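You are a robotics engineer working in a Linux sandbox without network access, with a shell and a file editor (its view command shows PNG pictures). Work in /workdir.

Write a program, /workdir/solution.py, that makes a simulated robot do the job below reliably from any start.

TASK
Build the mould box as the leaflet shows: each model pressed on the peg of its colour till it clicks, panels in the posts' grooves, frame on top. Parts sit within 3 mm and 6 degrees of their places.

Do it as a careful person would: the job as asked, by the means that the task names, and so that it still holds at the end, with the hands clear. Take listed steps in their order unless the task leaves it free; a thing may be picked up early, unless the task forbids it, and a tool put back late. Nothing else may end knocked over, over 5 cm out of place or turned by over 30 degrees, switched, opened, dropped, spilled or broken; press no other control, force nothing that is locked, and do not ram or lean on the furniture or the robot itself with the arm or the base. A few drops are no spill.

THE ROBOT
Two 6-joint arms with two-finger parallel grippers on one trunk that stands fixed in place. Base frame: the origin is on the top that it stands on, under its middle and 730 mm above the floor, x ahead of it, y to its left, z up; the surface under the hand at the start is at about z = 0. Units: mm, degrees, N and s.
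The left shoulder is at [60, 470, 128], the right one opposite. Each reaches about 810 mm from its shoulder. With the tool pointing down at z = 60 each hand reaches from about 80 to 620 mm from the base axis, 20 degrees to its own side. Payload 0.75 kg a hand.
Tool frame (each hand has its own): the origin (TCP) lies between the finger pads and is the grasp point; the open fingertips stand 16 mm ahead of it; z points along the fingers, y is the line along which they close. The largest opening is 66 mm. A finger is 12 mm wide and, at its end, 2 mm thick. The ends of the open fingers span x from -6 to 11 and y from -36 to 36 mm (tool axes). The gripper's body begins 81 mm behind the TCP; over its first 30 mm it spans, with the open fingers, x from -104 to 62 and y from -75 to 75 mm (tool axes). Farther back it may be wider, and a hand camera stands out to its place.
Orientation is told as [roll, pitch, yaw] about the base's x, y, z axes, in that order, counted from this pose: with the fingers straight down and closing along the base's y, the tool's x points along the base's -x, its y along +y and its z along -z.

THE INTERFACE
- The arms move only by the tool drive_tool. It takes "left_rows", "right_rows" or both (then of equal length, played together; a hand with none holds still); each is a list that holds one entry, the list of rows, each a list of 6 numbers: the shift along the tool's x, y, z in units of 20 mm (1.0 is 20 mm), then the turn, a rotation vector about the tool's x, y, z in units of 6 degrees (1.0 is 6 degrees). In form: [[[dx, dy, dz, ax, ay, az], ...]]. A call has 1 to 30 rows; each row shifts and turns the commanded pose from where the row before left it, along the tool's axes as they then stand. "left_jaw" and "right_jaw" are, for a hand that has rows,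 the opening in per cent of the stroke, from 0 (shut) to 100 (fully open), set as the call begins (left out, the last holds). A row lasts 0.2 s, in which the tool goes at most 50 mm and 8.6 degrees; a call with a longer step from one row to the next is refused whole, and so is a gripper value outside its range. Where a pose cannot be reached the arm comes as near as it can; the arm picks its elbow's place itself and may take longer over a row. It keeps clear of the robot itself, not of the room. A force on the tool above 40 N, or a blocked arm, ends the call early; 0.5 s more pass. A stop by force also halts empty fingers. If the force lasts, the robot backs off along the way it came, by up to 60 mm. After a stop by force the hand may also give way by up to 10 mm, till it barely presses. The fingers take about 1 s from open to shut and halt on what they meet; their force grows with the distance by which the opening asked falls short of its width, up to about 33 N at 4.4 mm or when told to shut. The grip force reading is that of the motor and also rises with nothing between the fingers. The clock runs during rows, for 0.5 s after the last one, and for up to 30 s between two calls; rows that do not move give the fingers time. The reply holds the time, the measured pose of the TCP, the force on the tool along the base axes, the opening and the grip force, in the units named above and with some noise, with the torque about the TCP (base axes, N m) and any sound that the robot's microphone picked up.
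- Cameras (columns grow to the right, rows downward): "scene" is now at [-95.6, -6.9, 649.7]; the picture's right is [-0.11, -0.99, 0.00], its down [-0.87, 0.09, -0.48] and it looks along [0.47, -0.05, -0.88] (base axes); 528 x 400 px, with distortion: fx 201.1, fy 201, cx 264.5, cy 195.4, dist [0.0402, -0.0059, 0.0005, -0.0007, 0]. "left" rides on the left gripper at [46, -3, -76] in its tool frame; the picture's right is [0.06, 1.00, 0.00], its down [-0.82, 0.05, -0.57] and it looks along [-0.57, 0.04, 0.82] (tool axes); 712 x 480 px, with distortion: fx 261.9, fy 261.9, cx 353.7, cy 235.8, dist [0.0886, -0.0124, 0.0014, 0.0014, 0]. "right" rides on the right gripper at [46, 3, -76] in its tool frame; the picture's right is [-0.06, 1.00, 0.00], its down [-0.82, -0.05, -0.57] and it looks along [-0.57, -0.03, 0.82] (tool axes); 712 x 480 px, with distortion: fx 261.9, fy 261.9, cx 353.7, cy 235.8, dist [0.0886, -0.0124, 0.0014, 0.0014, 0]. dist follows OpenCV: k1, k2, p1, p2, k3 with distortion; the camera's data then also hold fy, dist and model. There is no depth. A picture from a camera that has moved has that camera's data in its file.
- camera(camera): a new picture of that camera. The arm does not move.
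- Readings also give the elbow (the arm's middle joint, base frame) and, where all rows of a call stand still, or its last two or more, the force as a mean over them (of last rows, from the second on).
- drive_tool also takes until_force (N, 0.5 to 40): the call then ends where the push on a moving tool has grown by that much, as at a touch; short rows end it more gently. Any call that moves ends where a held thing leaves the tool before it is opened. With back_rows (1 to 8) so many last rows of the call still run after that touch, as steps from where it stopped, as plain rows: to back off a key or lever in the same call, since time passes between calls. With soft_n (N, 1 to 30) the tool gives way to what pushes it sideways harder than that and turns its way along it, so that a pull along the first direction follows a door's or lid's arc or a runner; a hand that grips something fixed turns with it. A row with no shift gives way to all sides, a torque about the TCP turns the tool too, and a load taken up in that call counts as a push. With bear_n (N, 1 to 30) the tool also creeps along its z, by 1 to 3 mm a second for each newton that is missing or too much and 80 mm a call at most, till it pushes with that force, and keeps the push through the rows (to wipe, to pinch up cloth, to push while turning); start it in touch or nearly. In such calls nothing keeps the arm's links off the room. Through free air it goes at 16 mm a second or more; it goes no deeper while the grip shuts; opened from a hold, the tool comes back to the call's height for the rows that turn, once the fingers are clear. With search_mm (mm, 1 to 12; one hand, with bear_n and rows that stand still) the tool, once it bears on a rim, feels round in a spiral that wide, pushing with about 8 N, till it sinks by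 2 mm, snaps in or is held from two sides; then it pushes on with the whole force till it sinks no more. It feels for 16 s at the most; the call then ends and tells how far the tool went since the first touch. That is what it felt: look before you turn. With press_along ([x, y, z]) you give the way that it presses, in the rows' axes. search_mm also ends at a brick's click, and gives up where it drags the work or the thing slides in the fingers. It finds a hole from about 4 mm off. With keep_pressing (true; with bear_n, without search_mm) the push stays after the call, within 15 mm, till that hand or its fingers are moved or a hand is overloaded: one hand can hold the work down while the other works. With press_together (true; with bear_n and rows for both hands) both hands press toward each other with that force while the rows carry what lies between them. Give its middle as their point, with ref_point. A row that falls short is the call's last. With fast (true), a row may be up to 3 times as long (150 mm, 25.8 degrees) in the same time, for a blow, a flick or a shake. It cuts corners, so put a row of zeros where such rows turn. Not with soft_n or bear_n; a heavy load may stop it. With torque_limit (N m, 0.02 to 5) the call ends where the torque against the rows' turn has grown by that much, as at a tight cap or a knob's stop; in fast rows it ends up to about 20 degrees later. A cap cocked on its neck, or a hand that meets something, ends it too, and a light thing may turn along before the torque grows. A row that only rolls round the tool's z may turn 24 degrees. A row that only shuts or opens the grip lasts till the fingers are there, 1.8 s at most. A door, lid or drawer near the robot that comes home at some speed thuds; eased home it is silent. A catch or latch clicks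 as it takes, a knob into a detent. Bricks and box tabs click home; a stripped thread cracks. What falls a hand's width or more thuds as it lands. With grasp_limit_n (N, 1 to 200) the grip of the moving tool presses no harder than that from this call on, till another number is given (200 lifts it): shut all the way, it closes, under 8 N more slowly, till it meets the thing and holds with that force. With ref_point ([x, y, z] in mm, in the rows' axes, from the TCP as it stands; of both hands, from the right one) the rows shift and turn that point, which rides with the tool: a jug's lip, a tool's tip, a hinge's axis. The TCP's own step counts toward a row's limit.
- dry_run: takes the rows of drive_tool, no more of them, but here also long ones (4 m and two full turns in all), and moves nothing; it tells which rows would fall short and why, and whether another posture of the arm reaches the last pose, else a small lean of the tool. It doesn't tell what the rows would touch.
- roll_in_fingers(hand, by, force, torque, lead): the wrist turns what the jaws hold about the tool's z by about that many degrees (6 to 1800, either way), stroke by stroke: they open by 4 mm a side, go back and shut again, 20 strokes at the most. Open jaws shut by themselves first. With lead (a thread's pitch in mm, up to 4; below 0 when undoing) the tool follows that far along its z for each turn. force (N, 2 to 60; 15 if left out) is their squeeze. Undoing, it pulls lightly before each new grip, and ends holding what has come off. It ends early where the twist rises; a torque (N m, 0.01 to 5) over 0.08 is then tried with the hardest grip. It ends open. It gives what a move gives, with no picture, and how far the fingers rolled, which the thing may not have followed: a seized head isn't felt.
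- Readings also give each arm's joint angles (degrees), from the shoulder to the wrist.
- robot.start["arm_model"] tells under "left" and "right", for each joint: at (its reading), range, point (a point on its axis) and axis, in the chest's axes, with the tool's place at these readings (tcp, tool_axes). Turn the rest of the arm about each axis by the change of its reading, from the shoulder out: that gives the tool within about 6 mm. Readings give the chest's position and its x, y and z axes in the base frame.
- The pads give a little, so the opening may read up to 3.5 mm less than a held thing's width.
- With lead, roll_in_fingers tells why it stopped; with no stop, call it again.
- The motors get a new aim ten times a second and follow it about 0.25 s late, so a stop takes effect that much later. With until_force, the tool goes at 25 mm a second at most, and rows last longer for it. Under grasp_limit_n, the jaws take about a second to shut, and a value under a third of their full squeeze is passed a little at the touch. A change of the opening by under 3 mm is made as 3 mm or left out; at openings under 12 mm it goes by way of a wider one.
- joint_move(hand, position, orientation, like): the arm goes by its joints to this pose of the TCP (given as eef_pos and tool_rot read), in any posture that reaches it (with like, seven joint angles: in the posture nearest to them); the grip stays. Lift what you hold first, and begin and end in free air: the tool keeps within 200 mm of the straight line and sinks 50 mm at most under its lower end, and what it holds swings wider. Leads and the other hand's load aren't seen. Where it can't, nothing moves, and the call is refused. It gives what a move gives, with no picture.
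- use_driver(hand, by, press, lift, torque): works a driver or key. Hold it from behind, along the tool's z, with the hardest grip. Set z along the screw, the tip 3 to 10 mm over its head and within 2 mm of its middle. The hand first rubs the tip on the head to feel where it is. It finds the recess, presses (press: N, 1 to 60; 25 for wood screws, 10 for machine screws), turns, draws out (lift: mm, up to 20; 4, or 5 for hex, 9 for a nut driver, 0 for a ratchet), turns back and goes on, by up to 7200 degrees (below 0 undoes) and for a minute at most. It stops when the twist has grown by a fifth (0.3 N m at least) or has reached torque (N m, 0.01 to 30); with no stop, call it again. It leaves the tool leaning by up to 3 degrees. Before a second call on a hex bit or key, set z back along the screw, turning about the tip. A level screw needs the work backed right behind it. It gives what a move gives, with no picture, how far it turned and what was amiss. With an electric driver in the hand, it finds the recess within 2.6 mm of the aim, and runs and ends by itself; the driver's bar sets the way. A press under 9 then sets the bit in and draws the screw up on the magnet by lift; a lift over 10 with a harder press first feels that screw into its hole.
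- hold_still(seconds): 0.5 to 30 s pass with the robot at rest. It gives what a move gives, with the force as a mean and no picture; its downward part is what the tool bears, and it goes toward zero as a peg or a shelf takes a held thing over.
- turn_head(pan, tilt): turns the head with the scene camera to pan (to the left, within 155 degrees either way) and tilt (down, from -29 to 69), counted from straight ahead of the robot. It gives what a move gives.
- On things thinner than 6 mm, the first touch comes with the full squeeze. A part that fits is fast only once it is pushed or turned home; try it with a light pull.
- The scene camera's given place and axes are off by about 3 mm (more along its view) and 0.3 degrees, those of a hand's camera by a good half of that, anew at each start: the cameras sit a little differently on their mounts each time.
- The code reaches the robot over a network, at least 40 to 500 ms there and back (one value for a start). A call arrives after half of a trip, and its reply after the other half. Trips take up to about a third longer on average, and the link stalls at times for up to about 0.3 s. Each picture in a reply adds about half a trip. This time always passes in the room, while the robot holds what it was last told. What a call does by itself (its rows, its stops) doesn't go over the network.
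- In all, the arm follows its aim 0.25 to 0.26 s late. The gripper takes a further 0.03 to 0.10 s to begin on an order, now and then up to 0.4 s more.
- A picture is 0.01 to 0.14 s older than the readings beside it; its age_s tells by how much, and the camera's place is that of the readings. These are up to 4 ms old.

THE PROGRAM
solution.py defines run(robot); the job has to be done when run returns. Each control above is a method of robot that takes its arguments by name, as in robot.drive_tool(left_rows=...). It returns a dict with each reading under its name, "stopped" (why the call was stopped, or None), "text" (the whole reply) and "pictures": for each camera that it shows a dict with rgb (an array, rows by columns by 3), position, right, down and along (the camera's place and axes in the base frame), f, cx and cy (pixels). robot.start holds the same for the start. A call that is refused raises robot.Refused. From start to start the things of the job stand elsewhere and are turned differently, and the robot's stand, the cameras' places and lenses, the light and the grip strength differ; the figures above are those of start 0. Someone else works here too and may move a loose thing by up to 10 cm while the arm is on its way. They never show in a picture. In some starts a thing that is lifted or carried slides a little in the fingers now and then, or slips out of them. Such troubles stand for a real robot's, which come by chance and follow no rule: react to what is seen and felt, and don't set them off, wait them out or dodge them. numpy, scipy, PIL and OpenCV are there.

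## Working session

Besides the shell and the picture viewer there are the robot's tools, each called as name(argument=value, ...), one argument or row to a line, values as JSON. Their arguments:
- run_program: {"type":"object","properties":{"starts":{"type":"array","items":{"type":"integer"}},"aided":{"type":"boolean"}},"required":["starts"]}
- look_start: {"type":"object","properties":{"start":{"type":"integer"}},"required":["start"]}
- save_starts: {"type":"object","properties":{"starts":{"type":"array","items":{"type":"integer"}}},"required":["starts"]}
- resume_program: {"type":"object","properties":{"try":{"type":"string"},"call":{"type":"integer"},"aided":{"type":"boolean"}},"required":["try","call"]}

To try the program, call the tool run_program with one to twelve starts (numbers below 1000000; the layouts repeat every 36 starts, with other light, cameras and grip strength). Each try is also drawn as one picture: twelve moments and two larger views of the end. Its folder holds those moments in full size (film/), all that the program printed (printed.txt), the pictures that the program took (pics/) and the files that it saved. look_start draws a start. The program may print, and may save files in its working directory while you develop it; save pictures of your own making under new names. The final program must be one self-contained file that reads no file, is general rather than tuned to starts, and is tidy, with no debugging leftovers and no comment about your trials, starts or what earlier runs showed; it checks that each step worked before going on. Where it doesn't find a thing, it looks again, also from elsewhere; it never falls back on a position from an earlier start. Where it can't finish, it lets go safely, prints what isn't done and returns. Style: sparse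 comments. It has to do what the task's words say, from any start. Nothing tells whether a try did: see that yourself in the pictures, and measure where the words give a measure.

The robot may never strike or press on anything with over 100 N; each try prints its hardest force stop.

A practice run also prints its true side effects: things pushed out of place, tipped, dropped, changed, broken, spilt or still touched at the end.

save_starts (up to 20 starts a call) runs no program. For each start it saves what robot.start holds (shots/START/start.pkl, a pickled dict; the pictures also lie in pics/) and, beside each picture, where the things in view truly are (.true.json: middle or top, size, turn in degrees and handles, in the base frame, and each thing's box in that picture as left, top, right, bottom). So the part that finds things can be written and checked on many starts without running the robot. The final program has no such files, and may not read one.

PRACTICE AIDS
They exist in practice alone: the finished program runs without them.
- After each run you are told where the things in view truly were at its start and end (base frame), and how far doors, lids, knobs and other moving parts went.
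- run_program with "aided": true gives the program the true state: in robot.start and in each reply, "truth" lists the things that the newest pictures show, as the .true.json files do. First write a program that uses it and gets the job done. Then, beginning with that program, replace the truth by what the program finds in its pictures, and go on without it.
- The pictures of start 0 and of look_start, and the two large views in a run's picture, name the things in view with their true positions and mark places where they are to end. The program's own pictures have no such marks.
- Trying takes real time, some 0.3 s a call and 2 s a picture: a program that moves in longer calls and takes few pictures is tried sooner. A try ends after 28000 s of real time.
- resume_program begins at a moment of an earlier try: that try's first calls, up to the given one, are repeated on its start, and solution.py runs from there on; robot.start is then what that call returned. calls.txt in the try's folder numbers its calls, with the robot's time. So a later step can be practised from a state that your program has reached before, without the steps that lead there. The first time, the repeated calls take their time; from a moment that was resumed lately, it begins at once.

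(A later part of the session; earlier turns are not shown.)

```bash
cd /workdir && cat src/h_work.py
```

```text
# ---------------------------------------------------------------- looking, taking and carrying

EVEN = (1, 1, 1, 0.5, 0.5, 0.5)
PADS = (PAD_MIDDLE, 0, 8)


class Bench(Table):
    def travel(self, arm, goal, opening=None, short=0.0):
        """Up, across and down to the goal, or to short above it."""
        space, load = self.space(arm, as_is=True), None
        widest = max(arm.opening, opening or 0)
        if arm.held:
            points = np.vstack([arm.held.kind.shape.lines[:, :3], arm.held.kind.shape.corners])
            points = apply(arm.held.local, points[::len(points) // 60 + 1])
            load, widest = np.c_[points, np.full(len(points), 2.0)], arm.span
        up, over = space.above(arm.T, widest), space.above(goal, widest)
        route = space.route(inverse(arm.sign, up), inverse(arm.sign, over), widest, load)
        legs = [line(arm.sign, arm.T, up), route, line(arm.sign, over, shift(z=min(short, (over - goal)[2, 3])) @ goal)]
        arm.parked = False
        if opening is not None and opening > arm.opening:
            arm.follow([legs.pop(0)])
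        arm.follow(legs, opening)

    def park(self, arm):
        if not arm.parked:
            self.travel(arm, shift(300, -470 * arm.sign, 220) @ DOWN)
            arm.parked = True

    def use(self, sign):
        arm = self.arms[sign < 0]
        self.park(self.other(arm))
        return arm

    def look_round(self):
        """Surveys the table with the arms out of the way; for what is missing, from other angles and with the hands' cameras."""
        for arm in sorted(self.arms, key=lambda arm: arm.held is not None):
            self.park(arm)
        for pan, tilt in ((0, 60), (-14, 52), (14, 67)):
            self.robot.turn_head(pan=pan, tilt=tilt)
            self.survey()
            if not self.missing():
                return
        for x, y in ((370, 200), (140, 200), (140, -200), (370, -200)):
            if self.missing() and not any(arm.held for arm in self.arms):
                view = self.view_of(np.array([x, y, 0]), 200, [])
                for kind in self.missing():
                    if kind in (BASE, RACK, FRAME):
                        self.survey_large(view, kind)
                    else:
                        self.survey_small(view, kind, 0.15)
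        if self.missing():
            self.phantoms.clear()

    def calibrate(self, arm, marks):
        """Learns the arm's joint offsets and its camera's seat from views of things whose shapes are known."""
        self.use(arm.sign)
        places, sightings, taken, space = {mark: mark.T for mark in marks}, [], [], self.space(arm)
        options = {mark: [option for distance in (115, 165) for option in
                          zip(*space.viewpoints(mark.middle, distance, (0, 18, 34, 48), 35))] for mark in marks}
        for mark in [marks[i] for i in (0, 0, 1, 1, 1, 0, 0, 0, 1, 1)]:
            if not options[mark]:
                continue

            def worth(option):
                T, q = option
                novelty = min([norm((q - other) * [0.7, 1, 1, 0.8, 1, 0.45]) for other in taken], default=T[2, 3] / 2)
                return min(novelty, 110) - 0.12 * abs(q - arm.q).max() - 1.1 * max(0, angle_between(T[:3, 2], (0, 0, -1)) - 20)

            T, q = max(options[mark], key=worth)
            taken.append(q)
            self.travel(arm, T, 66)
            view = self.look(arm)
            try:
                found = self.seek(view, mark, 40 if len(sightings) < 2 else 20, UNCALIBRATED)
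            except Lost:
                continue
            weight = inv(np.linalg.cholesky(found.spread + np.diag(np.repeat([0.3, 0.1], 3) ** 2)))
            sightings.append((mark, arm.reading, inv(view.T) @ found.T, weight))
            arm.offsets, arm.mount, solved, misses = calibration(arm, sightings, places)
            note("calibration", arm.side, mark.kind.name, arm.offsets, untwist(inv(arm.nominal_mount) @ arm.mount), misses, [T[:3, 3] for T in solved.values()])  # DBG
            for thing, T in solved.items():
                thing.put(T)
            if len(sightings) >= 7:
                break
        if len(sightings) < 5 or np.sort(misses)[-2] > 4:
            raise Lost(f"the {arm.side} arm's views don't agree")
        arm.calibrated = True

    def view_of(self, target, distance, shun):
        """Brings an empty hand's camera to look at the target, from another side than the postures in shun."""
        options = []
        for arm in (arm for arm in self.arms if not arm.held):
            for T, q in zip(*self.space(arm).viewpoints(target, distance, (0, 18, 34, 48))):
                cost = angle_between(T[:3, 2], (0, 0, -1)) / 14 + abs(q[5]) / 120 + abs(q - arm.q).max() / 200 + arm.parked
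                cost += norm(target[:2] - (60, -470 * arm.sign)) / 150 + max(0, 1 - within_limits(q) / 15)
                options.append((cost + sum(4 * (norm(q - other) < 70) for other in shun), arm, T, q))
        if not options:
            raise Lost("no hand can get a view there")
        _, arm, T, q = min(options, key=lambda option: option[0])
        shun.append(q)
        self.travel(self.use(arm.sign), T, 66)
        return self.look(arm)

    def study(self, thing):
        """Finds the thing's exact pose; what doesn't look like it from two sides is forgotten."""
        shun = []
        for last in (False, True):
            try:
                self.sight(self.view_of(thing.middle, 75 + thing.kind.shape.radius, shun), thing)
            except Lost:
                continue
            if last or thing.share >= thing.kind.sure:
                return
            thing.studied = False
        self.phantoms.append(thing.middle[:2])
        self.things.remove(thing)
        raise Lost(f"the {thing.kind.name} isn't where it seemed to be")

    def plan(self, thing):
        kind, arm, best = thing.kind, thing.holder, Carry(np.inf)
        lying = max(kind.rests, key=lambda rest: rest[2, :3] @ thing.T[2, :3])
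        spots = self.free_spots(thing, kind.rests[:1] + [lying] * (kind is POST and lying is not kind.rests[0]))
        seats = {i: self.base.T @ T for i, T in enumerate(kind.seats) if all(other.seat != i for other in self.of_kind(kind))}
        present = [thing.grip.altered(T=inv(thing.local))] if arm in self.arms else []
        for grips in (kind.grips, kind.grips + kind.makeshifts):
            if best.cost > 2 * RELAY:
                planner = Planner(kind, [self.space(each, thing) for each in self.arms], grips + present)
                source = planner.holding(arm.sign, thing.T) if present else planner.table(thing.T, 40)
                best = min(best, planner.plan(thing.T, source, seats, spots, thing.regrip), key=lambda carry: carry.cost)
                note("plan", kind.name, best.cost, *([best.sign, best.seat, best.goal[:3, 3], "lean", angle_between((thing.T @ best.hold)[:3, 2], (0, 0, -1)), angle_between((best.goal @ best.hold)[:3, 2], (0, 0, -1)), best.onward and angle_between((best.goal @ best.onward.hold)[:3, 2], (0, 0, -1))] if best.grip else []))  # DBG
        if not np.isfinite(best.cost):
            raise Trouble(f"no way to bring the {kind.name} to its place")
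        return best

    def grasp(self, arm, thing, carry, T):
        """Goes in from the backed pose and shuts the fingers on the part at T."""
        goal, grip = T @ carry.hold, carry.grip
        try:
            arm.glide([goal @ shift(z=-7)], PADS, pace=10)
            arm.settle(goal, PADS, EVEN, 0.9)
        except Unreachable:
            if norm(change(arm.T, goal)) > 4:
                raise
        if grip.on_table:
            arm.glide([shift(z=-3) @ goal], PADS, pace=2, free=False)
        arm.jaws(0)
        note("gripped", arm.width, grip.width, untwist(inv(goal) @ arm.T))  # DBG
        if abs(arm.width + 1.2 - grip.width) > 3.5:
            arm.jaws(grip.opening)
            arm.glide([arm.T @ BACKED], PADS, free=False)
            thing.studied = thing.holder is not None
            raise Trouble(f"the fingers missed the {thing.kind.name}")
        slid = untwist(inv(arm.T) @ goal) * [1, 0, 1, 0, 1, 0]
        thing.holder, thing.local, thing.gripped, thing.grip = arm, twist(slid) @ inv(carry.hold), arm.width, grip
        arm.held, thing.taken, thing.regrip, thing.doubted = thing, thing.local, False, False

    def pick(self, thing, carry):
        arm, before, kind = self.use(carry.sign), thing.T, thing.kind
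        self.travel(arm, before @ carry.hold @ BACKED, carry.grip.opening)
        view = self.look(arm)
        try:
            if norm(self.sight(view, thing)[:3]) < 5 and kind in MODELS:
                thing.put(fit([view], kind.shape, thing.T, (1, 1, 0.8, 0.6, 0.6, 2), [thing], before).T, thing.holder)
        except Lost:
            if not thing.doubted or thing.holder:
                thing.studied, thing.doubted = thing.holder is not None, True
                raise
        off = change(before @ carry.hold, thing.T @ carry.hold)
        if max(norm(off[:3]), norm(off[3:])) > 12 or thing.share < kind.sure - 0.05 and not thing.doubted:
            thing.studied, thing.doubted = thing.holder is not None, True
            raise Trouble(f"the {kind.name} doesn't lie as it did")
        self.grasp(arm, thing, carry, thing.T)
        arm.glide([shift(z=24) @ arm.T], PADS, pace=6, free=not carry.grip.on_table)
        return arm

    def pass_over(self, giver, carry):
        """Passes the held part to the other hand in mid air."""
        thing, onward, taker = giver.held, carry.onward, self.other(giver)
        self.travel(self.use(giver.sign), carry.goal @ inv(thing.local))
        self.check_hold(self.look(giver), giver)
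        opening = thing.grip.opening
        if gap_between(hand_at(giver.T, opening), hand_at(thing.T @ onward.hold, onward.grip.opening)) < 8:
            raise Trouble(f"the {thing.kind.name} has slid in the fingers")
        self.travel(taker, thing.T @ onward.hold @ BACKED, onward.grip.opening)
        view = self.furnish(self.look(taker), self.arms).in_hand(taker.T)
        found = track(view, thing.kind.shape, [inv(taker.T) @ thing.T], 5, (2, 3, 2, 1.5, 1.5, 1.5), [thing])
        show(view, "offered", thing.kind.shape, found, [thing], change(inv(taker.T) @ thing.T, found.T))  # DBG
        self.grasp(taker, thing, onward, taker.T @ found.T if found.share > FAIR else thing.T)
        giver.held = None
        giver.jaws(opening)
        giver.glide([giver.T @ shift(z=-45)], PADS, free=False)

    def check_hold(self, view, arm):
        """Measures how the part sits in the fingers; tells by how many degrees it has swung."""
        thing, own = arm.held, view.in_hand(arm.T)
        slack = (0.5, 1, 0.5, 1, 0.5, 1) if thing.kind in PANELS else (1.5, 1, 1, 1, 2, 1)
        found, slid = refit_held(own, thing.kind.shape, thing.local, thing.taken, slack, [thing], 20 if thing.kind is FRAME else 9)
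        swung = untwist(found.T @ inv(thing.local))[4]
        show(own, "held " + thing.kind.name, thing.kind.shape, found, [thing], apply(found.T, thing.kind.shape.middle) - apply(thing.local, thing.kind.shape.middle), untwist(found.T @ inv(thing.local))[3:], "SLID" * slid)  # DBG
        if found.share > 0.2:
            thing.local, thing.taken = found.T, found.T if slid else thing.taken
        self.furnish(view, [arm])
        if thing.kind is POST and self.weigh_grooves(view, thing, thing.T):
            thing.taken = thing.local
            raise Trouble("the post's grooves face another way than it seemed")
        return swung

    def lead(self, arm, poses, **how):
        """Takes the held part through the poses."""
        local = arm.held.local
        arm.glide([T @ inv(local) for T in poses], local[:3, 3], **how)

    def bring(self, arm, T, tolerance=1.0):
        local = arm.held.local
        arm.settle(T @ inv(local), local[:3, 3], arm.held.kind.weight, tolerance)

    def let_go(self, arm, T, holder=None):
        thing, arm.held = arm.held, None
        thing.put(T, holder)
        arm.relax()
        arm.jaws(thing.grip.opening)
        arm.glide([shift(z=34) @ arm.T], PADS, pace=9)

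    def set_down(self, arm, goal):
        thing = arm.held
        self.travel(arm, shift(z=22) @ goal @ inv(thing.local))
        self.check_hold(self.look(arm), arm)
        self.bring(arm, shift(z=5) @ goal)
        self.lead(arm, [shift(z=-3) @ goal], pace=2.5, free=False)
        note("set down", change(goal, thing.T), arm.force)  # DBG
        self.let_go(arm, goal)
        self.sight(self.look(arm), thing)

    def put_away(self, arm):
        """Sets the held part down on any free place."""
        thing = arm.held
        goals = np.array([spot @ same for _, spot in self.free_spots(thing, thing.kind.rests) for same in thing.kind.same])
        costs = self.space(self.use(arm.sign)).rate(goals @ inv(thing.local), thing.grip.opening, 40)
        if not np.isfinite(costs.min()):
            raise Trouble(f"no free place for the {thing.kind.name}")
        self.set_down(arm, goals[costs.argmin()])
```

```bash
cd /workdir && cat src/i_job.py
```

```text
# ---------------------------------------------------------------- the job

def on_corner(corner, inset, z, tilt):
    """A post leaning over one corner of its foot, with that corner so far inside the socket's."""
    across = np.array([*corner, 0.0])
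    return shift(*(11.5 - inset) * across[:2], z) @ twist(np.r_[0, 0, 0, np.cross((0, 0, tilt), across) / norm(across)]) @ shift(*-11 * across)


def on_end(half, beyond, y, z, drop):
    """A panel with its end at half lower by drop than the other, and so far beyond its place."""
    return shift(half + np.sign(half) * beyond, y, z) @ ry(np.degrees(np.arcsin(drop / 2 / half))) @ shift(-half)


class Job(Bench):
    def see_base(self, view):
        """The base's pose as this picture has it, which also takes up what the calibration leaves."""
        base, slack = self.base, (4, 4, 1.5, 0.5, 0.5, 1.5)
        shape, but = self.assembly(base)
        found = best_of([fit([view], shape, base.T, slack, but), track(view, shape, [base.T], 8, slack, but)])
        show(view, "base", shape, found, but, change(base.T, found.T))  # DBG
        if found.share < FAIR:
            raise Lost("the base isn't where it was")
        base.put(levelled(found.T, BASE_TOP))
        return found.T

    def see_seat(self, arm, place):
        view = self.look(arm)
        self.check_hold(view, arm)
        return self.see_base(view) @ place

    def handiest(self, arm, options, poses_of, need=1.0):
        """The options that the arm can carry out, the easiest first."""
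        space, thing = self.space(arm), arm.held
        costs = [space.rate(np.array(poses_of(option)) @ inv(thing.local), thing.grip.width, 0, need).max() for option in options]
        note("handiest", np.array(costs))  # DBG
        return [options[i] for i in np.argsort(costs) if np.isfinite(costs[i])]

    def enter_straight(self, arm, seat, attempt):
        """Straight down, then round the place in light touches, till the tips of pegs or pins lead the part in."""
        thing, entry = arm.held, arm.held.kind.entry
        aims = [shift(*rz(137.5 * k)[:2, 0] * 0.5 * k ** 0.5) @ seat for k in range(attempt, attempt + 9, 2)]
        self.bring(arm, shift(z=entry + 4) @ aims[0], 0.9)
        note("hover", change(seat, arm.held.T))  # DBG
        for aim in aims:
            self.lead(arm, [shift(z=min(change(seat, thing.T)[2], entry) - 4.5) @ aim], pace=2.5, free=False)
            note("touch", change(seat, aim)[:2], change(seat, thing.T), arm.force)  # DBG
            if change(seat, thing.T)[2] < entry - 3:
                return self.lead(arm, [shift(*change(seat, thing.T)[:2], -1) @ seat], pace=2.5, free=False)

    def enter_socket(self, arm, seat, attempt):
        """A post dips one corner into the socket, slides into the socket's corner and rights itself there."""
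        corners = self.handiest(arm, list(rectangle(1, 1)), lambda corner: [seat @ on_corner(corner, 0, 4, 10)])
        if not corners or attempt > 3:
            return self.enter_straight(arm, seat, attempt - 4 * bool(corners))
        corner = corners[attempt % min(len(corners), 2)]
        push = seat[:3, :2] @ corner * 0.6
        self.bring(arm, seat @ on_corner(corner, 2.2, SOCKET + 4, 10), 1.2)
        note("hover", corner, change(seat @ on_corner(corner, 2.2, SOCKET + 4, 10), arm.held.T))  # DBG
        self.lead(arm, [seat @ on_corner(corner, 2.2, SOCKET - 7.5, 10)], pace=3, free=False)
        note("dipped", apply(inv(seat) @ arm.held.T, [*11 * corner, 0]) * [*corner, 1], arm.force)  # DBG
        self.lead(arm, [seat @ on_corner(corner, -1, 0.5, 9), seat @ on_corner(corner, -0.5, -1, 2)], pace=1.5, free=False, push=push)
        note("cornered", apply(inv(seat) @ arm.held.T, [*11 * corner, 0]) * [*corner, 1], arm.force)  # DBG
        self.lead(arm, [shift(z=-2) @ seat], pace=2, free=False)

    def enter_grooves(self, arm, seat, attempt):
        """A panel finds each groove from the side, where the posts give way, before it goes down."""
        thing = arm.held
        halves = [thing.kind.shape.high[0], thing.kind.shape.low[0]]
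        halves = self.handiest(arm, halves, lambda half: [seat @ on_end(half, 0, 0, 45, 21)]) or halves
        half = halves[attempt % len(halves)]
        self.lead(arm, [seat @ on_end(half, -9, 0, 62, 21)])
        self.bring(arm, seat @ on_end(half, -9, 0, 45, 21), 1.2)
        note("hover", half, change(seat @ on_end(half, -9, 0, 45, 21), thing.T))  # DBG
        sweep = [(-2.5, 0, 45, 21), (-2, 2.5, 45, 21), (-1, -2.5, 45, 21), (1, 0, 45, 21), (6.5, 0, 46, 10), (7, 0, 45, 0)]
        self.lead(arm, [seat @ on_end(half, *step) for step in sweep], pace=2.5, free=False)
        note("levelled", change(seat, thing.T), arm.force)  # DBG
        sweep = [(1, 0, 45, 0), (0.5, 2.5, 45, 0), (0, -2.5, 44, 0), (0, 0, 43, 0), (0, 0, 33, 0)]
        self.lead(arm, [seat @ on_end(half, *step) for step in sweep], pace=2.5, free=False)
        note("centred", change(seat, thing.T), arm.force)  # DBG
        if change(seat, thing.T)[2] < 40 and abs(self.check_hold(self.look(arm), arm)) < 4:
            self.lead(arm, [shift(z=-2) @ seat], pace=5, free=False)

    def press_home(self, arm, seat):
        """Presses a model till it clicks or slides in the fingers, easing off what pushes it sideways; other parts only lightly."""
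        thing, sideways, model = arm.held, np.zeros(2), arm.held.kind in MODELS
        for force in range(5, 36, 5) if model else (4, 8):
            if arm.clicked or arm.force[2] > 18 or norm(arm.force) > 29 or change(seat, thing.T)[2] < (-1.8 if model else force / 3.3):
                break
            arm.bear(thing.local[:3, 3], force, sideways)
            sideways += 0.35 * arm.force[:2] * (norm(arm.force[:2]) > 6)
            note("bear", force, change(seat, thing.T), arm.force, arm.clicked)  # DBG

    def is_home(self, arm, seat):
        """A panel, which the camera sees edge-on, may hang lower in the fingers than it seems."""
        kind, off = arm.held.kind, change(seat, arm.held.T)
        if kind in MODELS:
            return arm.clicked
        return off[2] < (10 if kind in PANELS else 3.2) and norm(off[:2]) < 4 and norm(off[3:]) < 5

    def insert(self, arm, index):
        thing = arm.held
        kind, place = thing.kind, thing.kind.seats[index]
        enter = {POST: self.enter_socket, LONG: self.enter_grooves, SHORT: self.enter_grooves}.get(kind, self.enter_straight)
        short = 56 if kind is POST else 20 if kind in MODELS else 0
        self.travel(self.use(arm.sign), shift(z=kind.entry + 20) @ self.base.T @ place @ inv(thing.local), short=short)
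        if short:
            view = self.look(arm)
            if view.edges(BASE.shape, self.base.T, [self.base])[3].sum() > 500:
                self.see_base(view)
            self.lead(arm, [shift(z=kind.entry + 20) @ self.base.T @ place], pace=12)
        for attempt in range(6):
            checkpoint(self, kind)  # DBG
            seat = self.see_seat(arm, place)
            if not self.handiest(arm, [shift(z=-3.8 * (kind in MODELS)) @ self.base.T @ place], lambda T: [T], -2):
                thing.regrip = True
                raise Trouble(f"the {kind.name} sits badly in the fingers")
            arm.clicked = False
            enter(arm, seat, attempt)
            note("entered", attempt, change(seat, thing.T), arm.force, arm.clicked)  # DBG
            if change(seat, thing.T)[2] < min(kind.entry - 2, 6):
                self.press_home(arm, seat)
            if self.is_home(arm, seat):
                thing.seat = index
                self.let_go(arm, self.base.T @ place, self.base)
                return self.check_seated(self.look(arm), thing)
            arm.relax()
            self.lead(arm, [shift(z=kind.entry + 18 - change(seat, thing.T)[2]) @ thing.T], free=False)
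        thing.regrip = True
        raise Trouble(f"the {kind.name} won't go into its place")

    def seen_seated(self, view, thing):
        """Whether the picture shows the part in its seat, and its fit."""
        seat = self.see_base(view) @ thing.kind.seats[thing.seat]
        found = fit([view], thing.kind.shape, seat, (2, 2, 3, 3, 3, 3), [thing])
        off = change(seat, found.T)
        show(view, "seated " + thing.kind.name, thing.kind.shape, found, [thing], off)  # DBG
        return found.share > 0.7 * thing.kind.sure and norm(off[:2]) < 3 and abs(off[2]) < 5 and norm(off[3:]) < 5, found

    def check_seated(self, view, thing):
        """A part that neither this view nor another shows in its seat has to be taken again."""
        kind, (good, found) = thing.kind, self.seen_seated(view, thing)
        if not good:
            view = self.view_of(thing.middle, 75 + kind.shape.radius, [arm.q for arm in self.arms])
            good, found = self.seen_seated(view, thing)
        if good and not (kind is POST and self.weigh_grooves(view, thing, found.T)):
            return
        thing.seat = None
        if found.share < FAIR:
            self.things.remove(thing)
            raise Lost(f"the {kind.name} isn't in its place")
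        if not good:
            thing.put(found.T, self.base)
        raise Trouble(f"the {kind.name} isn't sitting right")

    def inspect(self):
        """Looks the walls over from up to three sides, and closely at each part that none of these views shows in its seat."""
        doubtful, shun = [thing for thing in self.things if thing.seat is not None and thing.kind not in MODELS], []
        while doubtful and len(shun) < 3:
            view = self.view_of(self.base.middle + (0, 0, 45), 130, shun)
            doubtful = [thing for thing in doubtful if not self.seen_seated(view, thing)[0]]
        for thing in doubtful:
            self.attempt(self.check_seated, view, thing)

    def deliver(self, arm, carry):
        thing = arm.held
        if carry.onward:
            self.pass_over(arm, carry)
        elif carry.seat is None:
            self.set_down(self.use(arm.sign), carry.goal)
        else:
            seat = self.base.T @ thing.kind.seats[carry.seat]
            thing.local, thing.taken = (T @ inv(carry.goal) @ seat for T in (thing.local, thing.taken))
            self.insert(arm, carry.seat)

    def advance(self, kind):
        """Takes one part of this kind a step nearer to its seat."""
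        waiting = [thing for thing in self.of_kind(kind) if thing.seat is None]
        if not waiting:
            raise Lost(f"no {kind.name} is in sight")
        thing = max(waiting, key=lambda thing: (thing.holder in self.arms, thing.holder is self.base, -thing.setbacks // 3,
                                                thing.studied and not thing.holder, abs(thing.middle[1])))
        try:
            if thing.holder in self.arms:
                return self.deliver(thing.holder, self.plan(thing))
            if not thing.studied and not thing.holder:
                self.study(thing)
            carry = self.plan(thing)
            self.deliver(self.pick(thing, carry), carry)
        except Trouble:
            thing.setbacks += 1
            raise

    def prepare(self):
        for arm, kind in zip(self.arms, (FRAME, RACK)):
            if not arm.calibrated:
                self.calibrate(arm, [self.base, self.the(kind)][::arm.sign])

    def undone(self, kinds=ORDER):
        return [kind for kind in kinds if sum(thing.seat is not None for thing in self.of_kind(kind)) < len(kind.seats)]

    def attempt(self, step, *arguments):
        """Runs a step, after a look round if something was lost; tells whether it went well."""
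        try:
            if self.unsure:
                self.look_round()
                self.unsure = False
            step(*arguments)
            return True
        except Exception as trouble:
            print(trouble)
            failed(self, trouble)  # DBG
            self.unsure |= isinstance(trouble, (Lost, Dropped))
            if isinstance(trouble, Dropped):
                self.things.remove(trouble.arm.held)
                trouble.arm.held = None
            return False

    def assemble(self, kinds):
        """Seats these kinds in their order, as long as the tries last; tells whether all are in."""
        kinds = [kind for kind in kinds if kind.name.split()[0] not in str(SKIP)]  # DBG
        tries = {kind: 9 + 4 * len(kind.seats) for kind in kinds}
        while (left := self.undone(kinds)) and tries[left[0]]:
            tries[left[0]] -= 1
            checkpoint(self, left[0])  # DBG
            self.attempt(self.advance, left[0])
        return not left

    def withdraw(self):
        """Sets down what the hands still hold and parks them."""
        self.unsure = False
        for arm in self.arms:
            if arm.held and not any(arm.held is None or self.attempt(self.put_away, arm) for _ in range(2)):
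                arm.held = None
                self.attempt(arm.jaws, 66)
        for arm in self.arms:
            any(self.attempt(self.park, arm) for _ in range(3))

    def build(self):
        if any(self.attempt(self.prepare) for _ in range(5)) and self.assemble(ORDER[:-1]):
            self.attempt(self.inspect)
            self.assemble(ORDER)
        self.withdraw()
        print("Not done: " + ", ".join(kind.name for kind in self.undone()) if self.undone() else "The mould box is built.")


def run(robot):
    Job(robot).build()
```

```bash
cd /workdir && cat src/g_job.py src/f_arm.py
```

```text
# ---------------------------------------------------------------- knowing where things are

AREA = (-50, 570, -500, 455)
FAIR = 0.42  # the least share of a shape's edges that a picture has to show
QUARTERS = rz([0, 90, 180, 270])
RESTING = (15, 15, 1.2, 0.6, 0.6, 15)
UNCALIBRATED = (20, 20, 15, 4, 4, 6)
OWN_BULK = [corners_of(piece) for piece in PLINTHS + MAST]


class Lost(Trouble):
    """A thing isn't where it was last seen."""


class Thing:
    """A thing on the table, or on its holder: the base, the slotted block or an arm."""

    def __init__(self, kind, T, holder=None):
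        self.kind, self.seat, self.studied, self.share, self.votes = kind, None, False, 1.0, np.zeros(4)
        self.grip, self.gripped, self.taken, self.regrip, self.doubted, self.setbacks = None, 0.0, None, False, False, 0
        self.put(T, holder)

    def put(self, T, holder=None):
        self.holder, self.local = holder, T if holder is None else inv(holder.T) @ T

    @property
    def T(self):
        return self.local if self.holder is None else self.holder.T @ self.local

    @property
    def middle(self):
        return apply(self.T, self.kind.shape.middle)


def aligned(kind, T, like):
    """Of the poses that look the same as T, the one nearest to like."""
    poses = T @ (kind.same if len(kind.shape.lines) else rz(np.arange(360)))
    return poses[np.einsum("kij,ij,i->k", poses[:, :3, :3], like[:3, :3], [1, 1, 20]).argmax()]


class Table:
    """The things on the table, as far as the cameras have shown them."""

    def __init__(self, robot):
        self.robot, self.things, self.phantoms, self.unsure = robot, [], [], True
        self.whites = {name: white_of(picture) for name, picture in robot.start["pictures"].items()}
        self.arms = [Arm(robot, "right"), Arm(robot, "left")]

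    def of_kind(self, kind):
        return [thing for thing in self.things if thing.kind is kind]

    def the(self, kind):
        if not self.of_kind(kind):
            raise Lost(f"no {kind.name} is in sight")
        return self.of_kind(kind)[0]

    @property
    def base(self):
        return self.the(BASE)

    def missing(self):
        return [kind for kind in [BASE, RACK] + ORDER if len(self.of_kind(kind)) < max(len(kind.seats), 1)]

    def other(self, arm):
        return self.arms[arm is self.arms[0]]

    def assembly(self, thing):
        """The shape of the thing with all that sits on it, and those things."""
        riders = [other for other in self.things if other.holder is thing]
        if not riders:
            return thing.kind.shape, [thing]
        return Group([(thing.kind.shape, np.eye(4))] + [(other.kind.shape, other.local) for other in riders]), [thing] + riders

    def picture(self, camera):
        return self.robot.camera(camera=camera)["pictures"][camera]

    def furnish(self, view, arms):
        view.blockers = [(arm, finger_shape(arm.width), arm.T) for arm in arms]
        view.blockers += [(thing, thing.kind.shape, thing.T) for thing in self.things]
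        return view

    def overview(self):
        picture = self.picture("scene")
        return self.furnish(View(picture, camera_pose(picture), self.whites["scene"]), self.arms)

    def look(self, arm):
        picture = self.picture(arm.side)
        return self.furnish(View(picture, arm.T @ arm.mount, self.whites[arm.side]), [arm])

    def covered(self, view, but):
        """What of the picture is taken up by the robot and by other known things."""
        hulls = [apply(T, hull) for owner, shape, T in view.blockers if owner not in but for hull in shape.hulls]
        balls = []
        for arm in self.arms:
            balls += [*np.c_[arm_balls(arm.sign, arm.q)], *np.c_[apply(arm.T, BODY[:, :3]), BODY[:, 3]]]
        ahead = [ball for ball in balls if (ball[:3] - view.T[:3, 3]) @ view.T[:3, 2] > 2.5 * ball[3] + 40]
        return view.cover(hulls + OWN_BULK, ahead)

    def candidates(self, view, kind, but, area=AREA):
        """Where the kind's colour shows, best first; it counts for less at the table's rim, where other things lie."""
        spots = view.spots(*kind.patch, area, self.covered(view, but))
        return sorted(((score / (1 + (x > 520 or y > 400)), np.array([x, y])) for score, (x, y) in spots), key=lambda spot: -spot[0])

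    def locate(self, view, thing, place, rests, slack=RESTING):
        """The best fit of the thing lying about that place, turned any way."""
        shape, but = self.assembly(thing)
        size = norm(thing.kind.shape.high[:2]) if thing.kind in (BASE, RACK, FRAME, *PANELS) else 18
        step = np.clip(170 * view.scale(np.r_[place, 20]) / size, 4, 12)
        poses = [shift(*place) @ rz(a) @ rest for rest in rests for a in np.arange(0, 360, step)]
        found = track(view, shape, poses, 6 + 0.3 * thing.kind.patch[1], slack, but)
        twins = [about(apply(found.T, shape.middle), rz(a)) @ found.T for a in (90, 180, 270)]
        found = best_of([found] + [track(view, shape, [T], 3, slack, but) for T in twins if found.length])
        if thing.kind is BASE:
            red, yellow = (view.tint(c, apply(found.T, [(x, y, 2) for x in (-38, 38) for y in (-6, 6)])) for c in ("red", "yellow"))
            if (red - yellow) @ [1, 1, -1, -1] < 0:
                found.T = found.T @ rz(180)
        return found

    def seek(self, view, thing, span=9, slack=RESTING):
        """The thing in a hand's picture: where it was, or else anywhere near."""
        (shape, but), kind, found = self.assembly(thing), thing.kind, Fit(thing.T)
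        if thing.studied:
            poses = [about(thing.middle, rz(a)) @ thing.T for a in (0, -3, 3, -6, 6)]
            found = track(view, shape, poses, span, slack, but)
        x, y, _ = thing.middle
        for rests in (kind.rests[:1], kind.rests[1:]):
            if found.share < kind.sure and rests and thing.holder is None:
                area = max(x - 140, AREA[0]), min(x + 140, AREA[1]), max(y - 140, AREA[2]), min(y + 140, AREA[3])
                places = [place for score, place in self.candidates(view, kind, but, area)[:3] if score > 0.06]
                if kind is POST:
                    others = [other.middle[:2] for other in self.of_kind(POST) if other is not thing]
                    places = [place for place in places if all(norm(place - other) > 20 for other in others)]
                    places = sorted(places, key=lambda place: norm(place - (x, y)))[:2]
                found = best_of([found] + [self.locate(view, thing, place, rests, slack) for place in places])
        show(view, kind.name, shape, found, but)  # DBG
        if found.share < FAIR:
            raise Lost(f"the {kind.name} isn't where it was")
        found.T = aligned(kind, found.T, thing.T)
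        return found

    def weigh_grooves(self, view, post, T):
        """Adds this view's word on which way the post's grooves face; tells whether that has turned it."""
        post.votes += [fit([view], POST.shape, T @ quarter, (1, 1, 1, 0.6, 0.6, 2), [post], reaches=(2.5, 1.5, 1.5)).evidence
                       for quarter in QUARTERS]
        note("votes", post.votes - post.votes.max())  # DBG
        best = post.votes.argmax()
        post.local, post.votes = post.local @ QUARTERS[best], np.roll(post.votes, -best)
        return best != 0

    def sight(self, view, thing):
        """Brings the thing's pose up to date; tells how far off that was."""
        holder, before = thing.holder, thing.T
        if holder:
            self.sight(view, holder)
            before = thing.T
            found = fit([view], thing.kind.shape, before, (1.5, 1.5, 0.7, 1, 1, 1), [thing])
            show(view, thing.kind.name, thing.kind.shape, found, [thing])  # DBG
            thing.put(found.T if found.share > FAIR else before, holder)
        else:
            found = self.seek(view, thing)
            thing.put(found.T)
        if thing.kind is POST:
            thing.put(min(thing.T @ QUARTERS, key=lambda T: norm(change(before, T))), holder)
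            thing.votes *= norm(change(before, thing.T)) < 10
            self.weigh_grooves(view, thing, thing.T)
        thing.studied, thing.share = True, found.share
        return change(before, thing.T)

    def survey_large(self, view, kind):
        known = self.of_kind(kind)
        if known and known[0].holder:
            return
        thing = known[0] if known else Thing(kind, shift(x=-900))
        if not known:
            self.things += [thing] + [Thing(panel, thing.T @ T, thing) for panel, T in SLOTS if kind is RACK]
        shape, but = self.assembly(thing)
        if kind is LEAFLET:
            found = track(view, shape, [shift(480, -40) @ rz(a) for a in range(-9, 10, 3)], 180, RESTING, self.things)
        else:
            places = [place for _, place in self.candidates(view, kind, but)[:3]]
            found = best_of(self.locate(view, thing, place, kind.rests) for place in places)
        show(view, kind.name, shape, found, but)  # DBG
        if found.share < 0.3:
            if not known:
                self.things = [other for other in self.things if other not in but]
        elif not known or norm(change(thing.T, aligned(kind, found.T, thing.T))) > 9:
            thing.put(levelled(found.T, kind.rests[0][2, 3]))
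            thing.studied = True

    def survey_small(self, view, kind, least, loose=()):
        """Adds the likeliest places for parts that are missing, and forgets those of the loose that aren't there."""
        wanted = len(kind.seats) - len(self.of_kind(kind)) + len(loose)
        places = [place for score, place in self.candidates(view, kind, loose)
                  if score > least and all(norm(place - other) > 15 for other in self.phantoms)][:wanted]
        note("spots", kind.name, [(round(float(s), 2), p) for s, p in self.candidates(view, kind, loose)[:wanted + 2]])  # DBG
        for thing in loose:
            near = [place for place in places if norm(place - thing.middle[:2]) < 16]
            if near:
                places = [place for place in places if place is not near[0]]
            else:
                self.things.remove(thing)
        self.things += [Thing(kind, shift(*place) @ kind.rests[0]) for place in places]

    def survey(self):
        view = self.overview()
        for kind in (LEAFLET, BASE, RACK, FRAME):
            self.survey_large(self.furnish(view, self.arms), kind)
        for kind in ORDER[:-1]:
            loose = [thing for thing in self.of_kind(kind) if thing.holder is None]
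            self.survey_small(self.furnish(view, self.arms), kind, 0.07, loose)
        check(self)  # DBG

    def bulk(self, but=None):
        pieces = [piece for thing in self.things if thing is not but for piece in moved(thing.T, thing.kind.bulk)]
        if not self.of_kind(LEAFLET):
            pieces += [box(-100, 600, -500, 500, 0, 80)] + moved(shift(435) @ ry(26.5), [box(0, 200, -300, 400, 0, 310)])
        return MAST + SURROUNDINGS + pieces

    def space(self, arm, but=None, as_is=False):
        """The arm's room, with the other arm parked or else as it is."""
        other = self.other(arm)
        if as_is and not other.parked:
            beside = [drum(r, z - r, z + r, x, y) for x, y, z, r in limb_at(other.sign, other.q, other.span)]
        else:
            beside = [box(190, 410, 385 * arm.sign, 555 * arm.sign, 200, 480)]
        return Space(arm, self.bulk(but or arm.held) + beside)

    def free_spots(self, thing, rests):
        """Places to set the thing down, with a penalty for each."""
        kind = thing.kind
        cells = np.array([(x, y, 20.0) for x in range(90, 480, 40) for y in range(-320, 330, 40)])
        gaps = Bulk(self.bulk(thing) + PLINTHS).gap(cells[:, None], norm(kind.shape.high[None, :2], axis=1))
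        turned = [rz(a) @ rest for rest in rests for a in range(0, 180 if kind is FRAME else 360, 45)]
        aim = (thing.middle[:2] + self.base.middle[:2]) / 2
        spots = [(norm(cell[:2] - aim) / 300 + (40 - gap) / 30 + 0.3 * RANDOM.random(), shift(*cell[:2]) @ rest)
                 for cell, gap in zip(cells, gaps) if gap > 22 for rest in turned + [np.eye(4)] * (kind in MODELS)]
        return sorted(spots, key=lambda spot: spot[0])[:150]
# ---------------------------------------------------------------- the arms

PLAY = np.array([0.09, 1.08, 0.39, 0.11, 0.08, 0.07])  # degrees that a joint trails its command
SCATTER = np.array([0.07, 0.2, 0.16, 0.15, 0.13, 0.2])  # how far it ends from where it is sent
# degrees that a joint sags, per metre of lever of the elbow, the wrist, the TCP and a point beside it
SAG = np.array([[0, 0, 0, 0], [0.37, 1.83, 0.8, 0], [0, 1.46, 0.17, 0], [0, 0, 2.7, -0.7], [0, 0, 1.66, -0.43], [0, 0, 1.58, -1.58]])
STIFFNESS = np.array([43, 255, 230, 78, 37, 10])  # N m per radian
ROW = np.array([20, 20, 20, 6, 6, 6])


class Dropped(Trouble):
    """The part is no longer between the fingers."""

    def __init__(self, arm):
        super().__init__(f"the {arm.held.kind.name} slipped out of the fingers")
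        self.arm = arm


class Unreachable(Trouble):
    """The arm can't take a posture, which plans shun from then on."""

    def __init__(self, arm, q):
        super().__init__(f"the {arm.side} arm can't get there")
        arm.shunned.append(q)


def eased(count):
    t = np.linspace(0, 1, count + 1)[1:]
    return 0.35 * t + 0.65 * t * t * (3 - 2 * t)


class Arm:
    """One arm. Its joints read with offsets and trail their commands; q and T are its true posture and tool pose."""

    def __init__(self, robot, side):
        self.robot, self.side, self.sign = robot, side, 1 if side == "right" else -1
        self.offsets, self.bias, self.play = np.zeros(6), np.zeros(6), PLAY.copy()
        self.doubt = np.array([np.diag([0.004 + 0.03 * p * p, 0.02 * p * p]) for p in PLAY])
        self.held, self.opening, self.parked, self.calibrated = None, 66, False, False
        self.clicked, self.shunned = False, []
        self.take(robot.start)
        facing = (inv(self.T) @ camera_pose(robot.start["pictures"][side]))[:3, :3]
        self.mount = self.nominal_mount = pose(facing, (46.5, 2.8 * self.sign, -76))
        self.command = self.reading
        self.anchor()

    @property
    def q(self):
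        return self.reading + self.offsets

    @property
    def T(self):
        return forward(self.sign, self.q)

    @property
    def span(self):
        """The fingers' opening, to the nearest millimetre."""
        return round(max(self.width, 0))

    def take(self, reply):
        """Merges the told pose and the told joint angles into one reading."""
        R = Rotation.from_euler("xyz", reply[self.side + "_tool_rot"], degrees=True).as_matrix()
        self.told = pose(R, reply[self.side + "_eef_pos"]) @ DOWN
        q = np.delete(reply[self.side + "_joint angles"], 2)
        J, weight = jacobian(self.sign, q, self.told[:3, 3]), np.repeat([0.15, 0.2], 3)
        miss = change(forward(self.sign, q), self.told)
        self.reading = q + np.linalg.solve(J.T @ (J * weight[:, None]) + np.eye(6), J.T @ (weight * miss))
        self.force = np.array(reply.get(self.side + "_mean force", reply[self.side + "_force"]))
        self.width = reply[self.side + "_grip_width"]
        self.clicked |= any(sound in str(reply.get("heard")) for sound in ("snap", "click"))

    def anchor(self):
        """Sets the robot's command to where the tool is, so that it is known."""
        turned = Rotation.from_matrix((self.told @ DOWN)[:3, :3]).as_euler("xyz", degrees=True)
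        with contextlib.suppress(self.robot.Refused):
            reply = self.robot.joint_move(hand=self.side, position=self.told[:3, 3].tolist(), orientation=turned.tolist())
            self.command = inverse(self.sign, self.told)
            self.take(reply)

    def drive(self, commands, opening=None):
        path = [self.command]
        for command in commands:
            step = untwist(inv(forward(self.sign, path[-1])) @ forward(self.sign, command))
            path += list(np.linspace(path[-1], command, int(max(norm(step[:3]) / 48, norm(step[3:]) / 8.4)) + 2)[1:])
        poses = forward(self.sign, path)
        rows = [(untwist(step) / ROW).round(7).tolist() for step in inv(poses[:-1]) @ poses[1:]]
        self.opening = self.opening if opening is None else opening
        jaw = {} if opening is None else {self.side + "_jaw": float(opening / 0.66)}
        for first in range(0, len(rows), 30):
            reply = self.robot.drive_tool(**{self.side + "_rows": [rows[first:first + 30]]}, **jaw)
            self.take(reply)
            self.command, jaw = inverse(self.sign, self.told) if reply["stopped"] else path[min(first + 30, len(rows))], {}
            trace(self, reply, len(rows))  # DBG
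            if not reply["stopped"] and "out of reach" in reply["text"]:
                self.anchor()
                raise Unreachable(self, commands[-1] + self.offsets)
            if self.held and (self.width < 0.4 * self.held.gripped or "left the tool" in str(reply["stopped"])):
                raise Dropped(self)
            if reply["stopped"]:
                raise Trouble(f"the {self.side} arm was stopped: {reply['stopped']}")

    def holding(self, q):
        """The command that keeps a posture, in the middle of each joint's play."""
        _, _, elbow, _, wrist, tool = links(self.sign, q)
        levers = [np.degrees(jacobian(self.sign, q, T[:3, 3])[2]) / 1000 for T in (elbow, wrist, tool, tool @ shift(100))]
        return q - self.offsets + self.bias + (SAG.T * levers).sum(0)

    def send(self, postures, opening=None, free=True, bend=0.0):
        """Passes through the postures with each joint led by its play, and takes the lead back at the end."""
        commands, way, steps = [], np.zeros(6), np.diff([self.q, *postures], axis=0)
        if within_limits(np.array(postures)).min() < min(within_limits(self.q), -6) - 0.5:
            raise Unreachable(self, postures[-1])
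        for posture, step in zip(postures, steps):
            way = np.where(abs(step) > 2e-3, np.sign(step), way)
            commands.append(self.holding(posture) + way * self.play + bend)
        last = commands[-1]
        self.drive(commands + [last, last, last - way * self.play], opening)
        lags(self, last - self.reading, way, steps, free, posture)  # DBG
        if free:
            self.learn(posture - self.q, way, steps)

    def learn(self, short, way, steps):
        """Corrects each joint's sag and play by how far it fell short."""
        gone = abs(steps.sum(0))
        for j in np.flatnonzero(way):
            doubt = self.doubt[j] + np.diag([1, 0.25]) * (0.1 + PLAY[j]) ** 2 * (0.002 + min(norm(gone), 60) / 3000)
            H = np.array([1, way[j]])
            gain = doubt @ H / (H @ doubt @ H + (0.08 + SCATTER[j]) ** 2 + (0.06 * steps[-1, j]) ** 2)
            self.doubt[j] = doubt - np.outer(gain, H @ doubt)
            self.bias[j], self.play[j] = np.array([self.bias[j], self.play[j]]) + gain * np.clip(short[j], -0.6, 0.6)
        self.play = np.clip(self.play, 0.3 * PLAY, 2 * PLAY)

    def jaws(self, opening):
        self.drive([self.command], opening)

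    def follow(self, legs, opening=None):
        """Goes along each leg (postures), slowing at the corners."""
        postures = []
        for leg in legs:
            leg = np.vstack([np.linspace(a, b, 12, endpoint=False) for a, b in zip(leg, leg[1:])] + [leg[-1]])
            T = forward(self.sign, leg)
            turns = Rotation.from_matrix(T[1:, :3, :3] @ T[:-1, :3, :3].transpose(0, 2, 1)).magnitude()
            effort = np.maximum(norm(np.diff(T[:, :3, 3], axis=0), axis=1) / 30, np.degrees(turns) / 6.2)
            effort = np.r_[0, np.cumsum(np.maximum(effort, abs(np.diff(leg, axis=0)).max(1) / 7))]
            if effort[-1] > 0.05:
                postures += list(np.array([np.interp(eased(int(effort[-1]) + 2) * effort[-1], effort, joint) for joint in leg.T]).T)
        self.send(postures or [self.q], opening)

    def bend(self, point, force):
        """How far each joint's spring has to be wound for a point of the tool to exert the force."""
        return np.degrees(np.degrees(force @ jacobian(self.sign, self.q, apply(self.T, point))[:3]) / 1000 / STIFFNESS)

    def glide(self, goals, point, pace=7, free=True, push=(0, 0, 0)):
        """Takes a point of the tool in straight lines through the places that the goals give it."""
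        at, postures = shift(*point), []
        levers = norm(jacobian(self.sign, self.q, apply(self.T, point))[:3], axis=0)
        stops = [T @ at for T in [self.T, *goals]]
        for start, end in zip(stops, stops[1:]):
            whole = change(start, end)
            swept = levers @ abs(inverse(self.sign, end @ inv(at)) - inverse(self.sign, start @ inv(at)))
            shares = eased(int(max(norm(whole[:3]) / pace, norm(whole[3:]) / 3, swept / 5 / pace)) + 1)
            postures += [inverse(self.sign, nudge(start, whole * t) @ inv(at)) for t in shares]
        self.send(postures, free=free, bend=self.bend(point, np.array(push)))

    def settle(self, goal, point, weight, tolerance):
        """Brings a point of the tool close to where the goal has it, sparing joints whose help isn't worth their play.

        weight: what a millimetre along, and a degree round, each of the world's axes counts for."""
        at, weight = shift(*point), np.array(weight)
        for _ in range(4):
            miss = change(self.T @ at, goal @ at) * weight
            if norm(miss) < tolerance:
                break
            if norm(miss) > 5:
                self.glide([goal], point)
                continue
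            J, options = jacobian(self.sign, self.q, apply(self.T, point)) * weight[:, None], []
            for used in itertools.product((1, 0), repeat=6):
                A = J * used
                step, risk = np.linalg.solve(A.T @ A + 1e-3 * np.eye(6), A.T @ miss), SCATTER * norm(A, axis=0)
                options.append((norm(miss - A @ step) ** 2 + risk @ risk + 0.02 * step @ step, step))
            step = min(options, key=lambda option: option[0])[1]
            if not step.any():
                break
            self.send([self.q + step])

    def bear(self, point, force, sideways=(0, 0)):
        self.glide([shift(z=-0.5) @ self.T], point, free=False, push=(*sideways, -force))

    def relax(self):
        self.send([self.q], free=False)


def calibration(arm, sightings, marks):
    """Joint offsets, the camera's seat and the marks' places that best explain what the hand's camera saw."""

    def unpack(x):
        places = {mark: nudge(T, np.r_[d[:3], 0, 0, d[3]]) for (mark, T), d in zip(marks.items(), x[12:].reshape(-1, 4))}
        return x[:6], arm.nominal_mount @ twist(x[6:12]), places

    def misses(x):
        offsets, mount, places = unpack(x)
        return np.concatenate([weight @ change(forward(arm.sign, reading + offsets) @ mount @ seen, places[mark])
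                               for mark, reading, seen, weight in sightings] + [x / spread])

    spread = np.r_[2, 2, 2, 3, 3, 4, 1.5, 1.5, 2.2, 0.3, 0.3, 0.3, np.tile([4, 4, 0.4, 1.5], len(marks))]
    solved = least_squares(misses, np.zeros(len(spread)), x_scale=spread, loss="soft_l1", f_scale=2, max_nfev=40)
    return *unpack(solved.x), norm(solved.fun[:6 * len(sightings)].reshape(-1, 6), axis=1)
```

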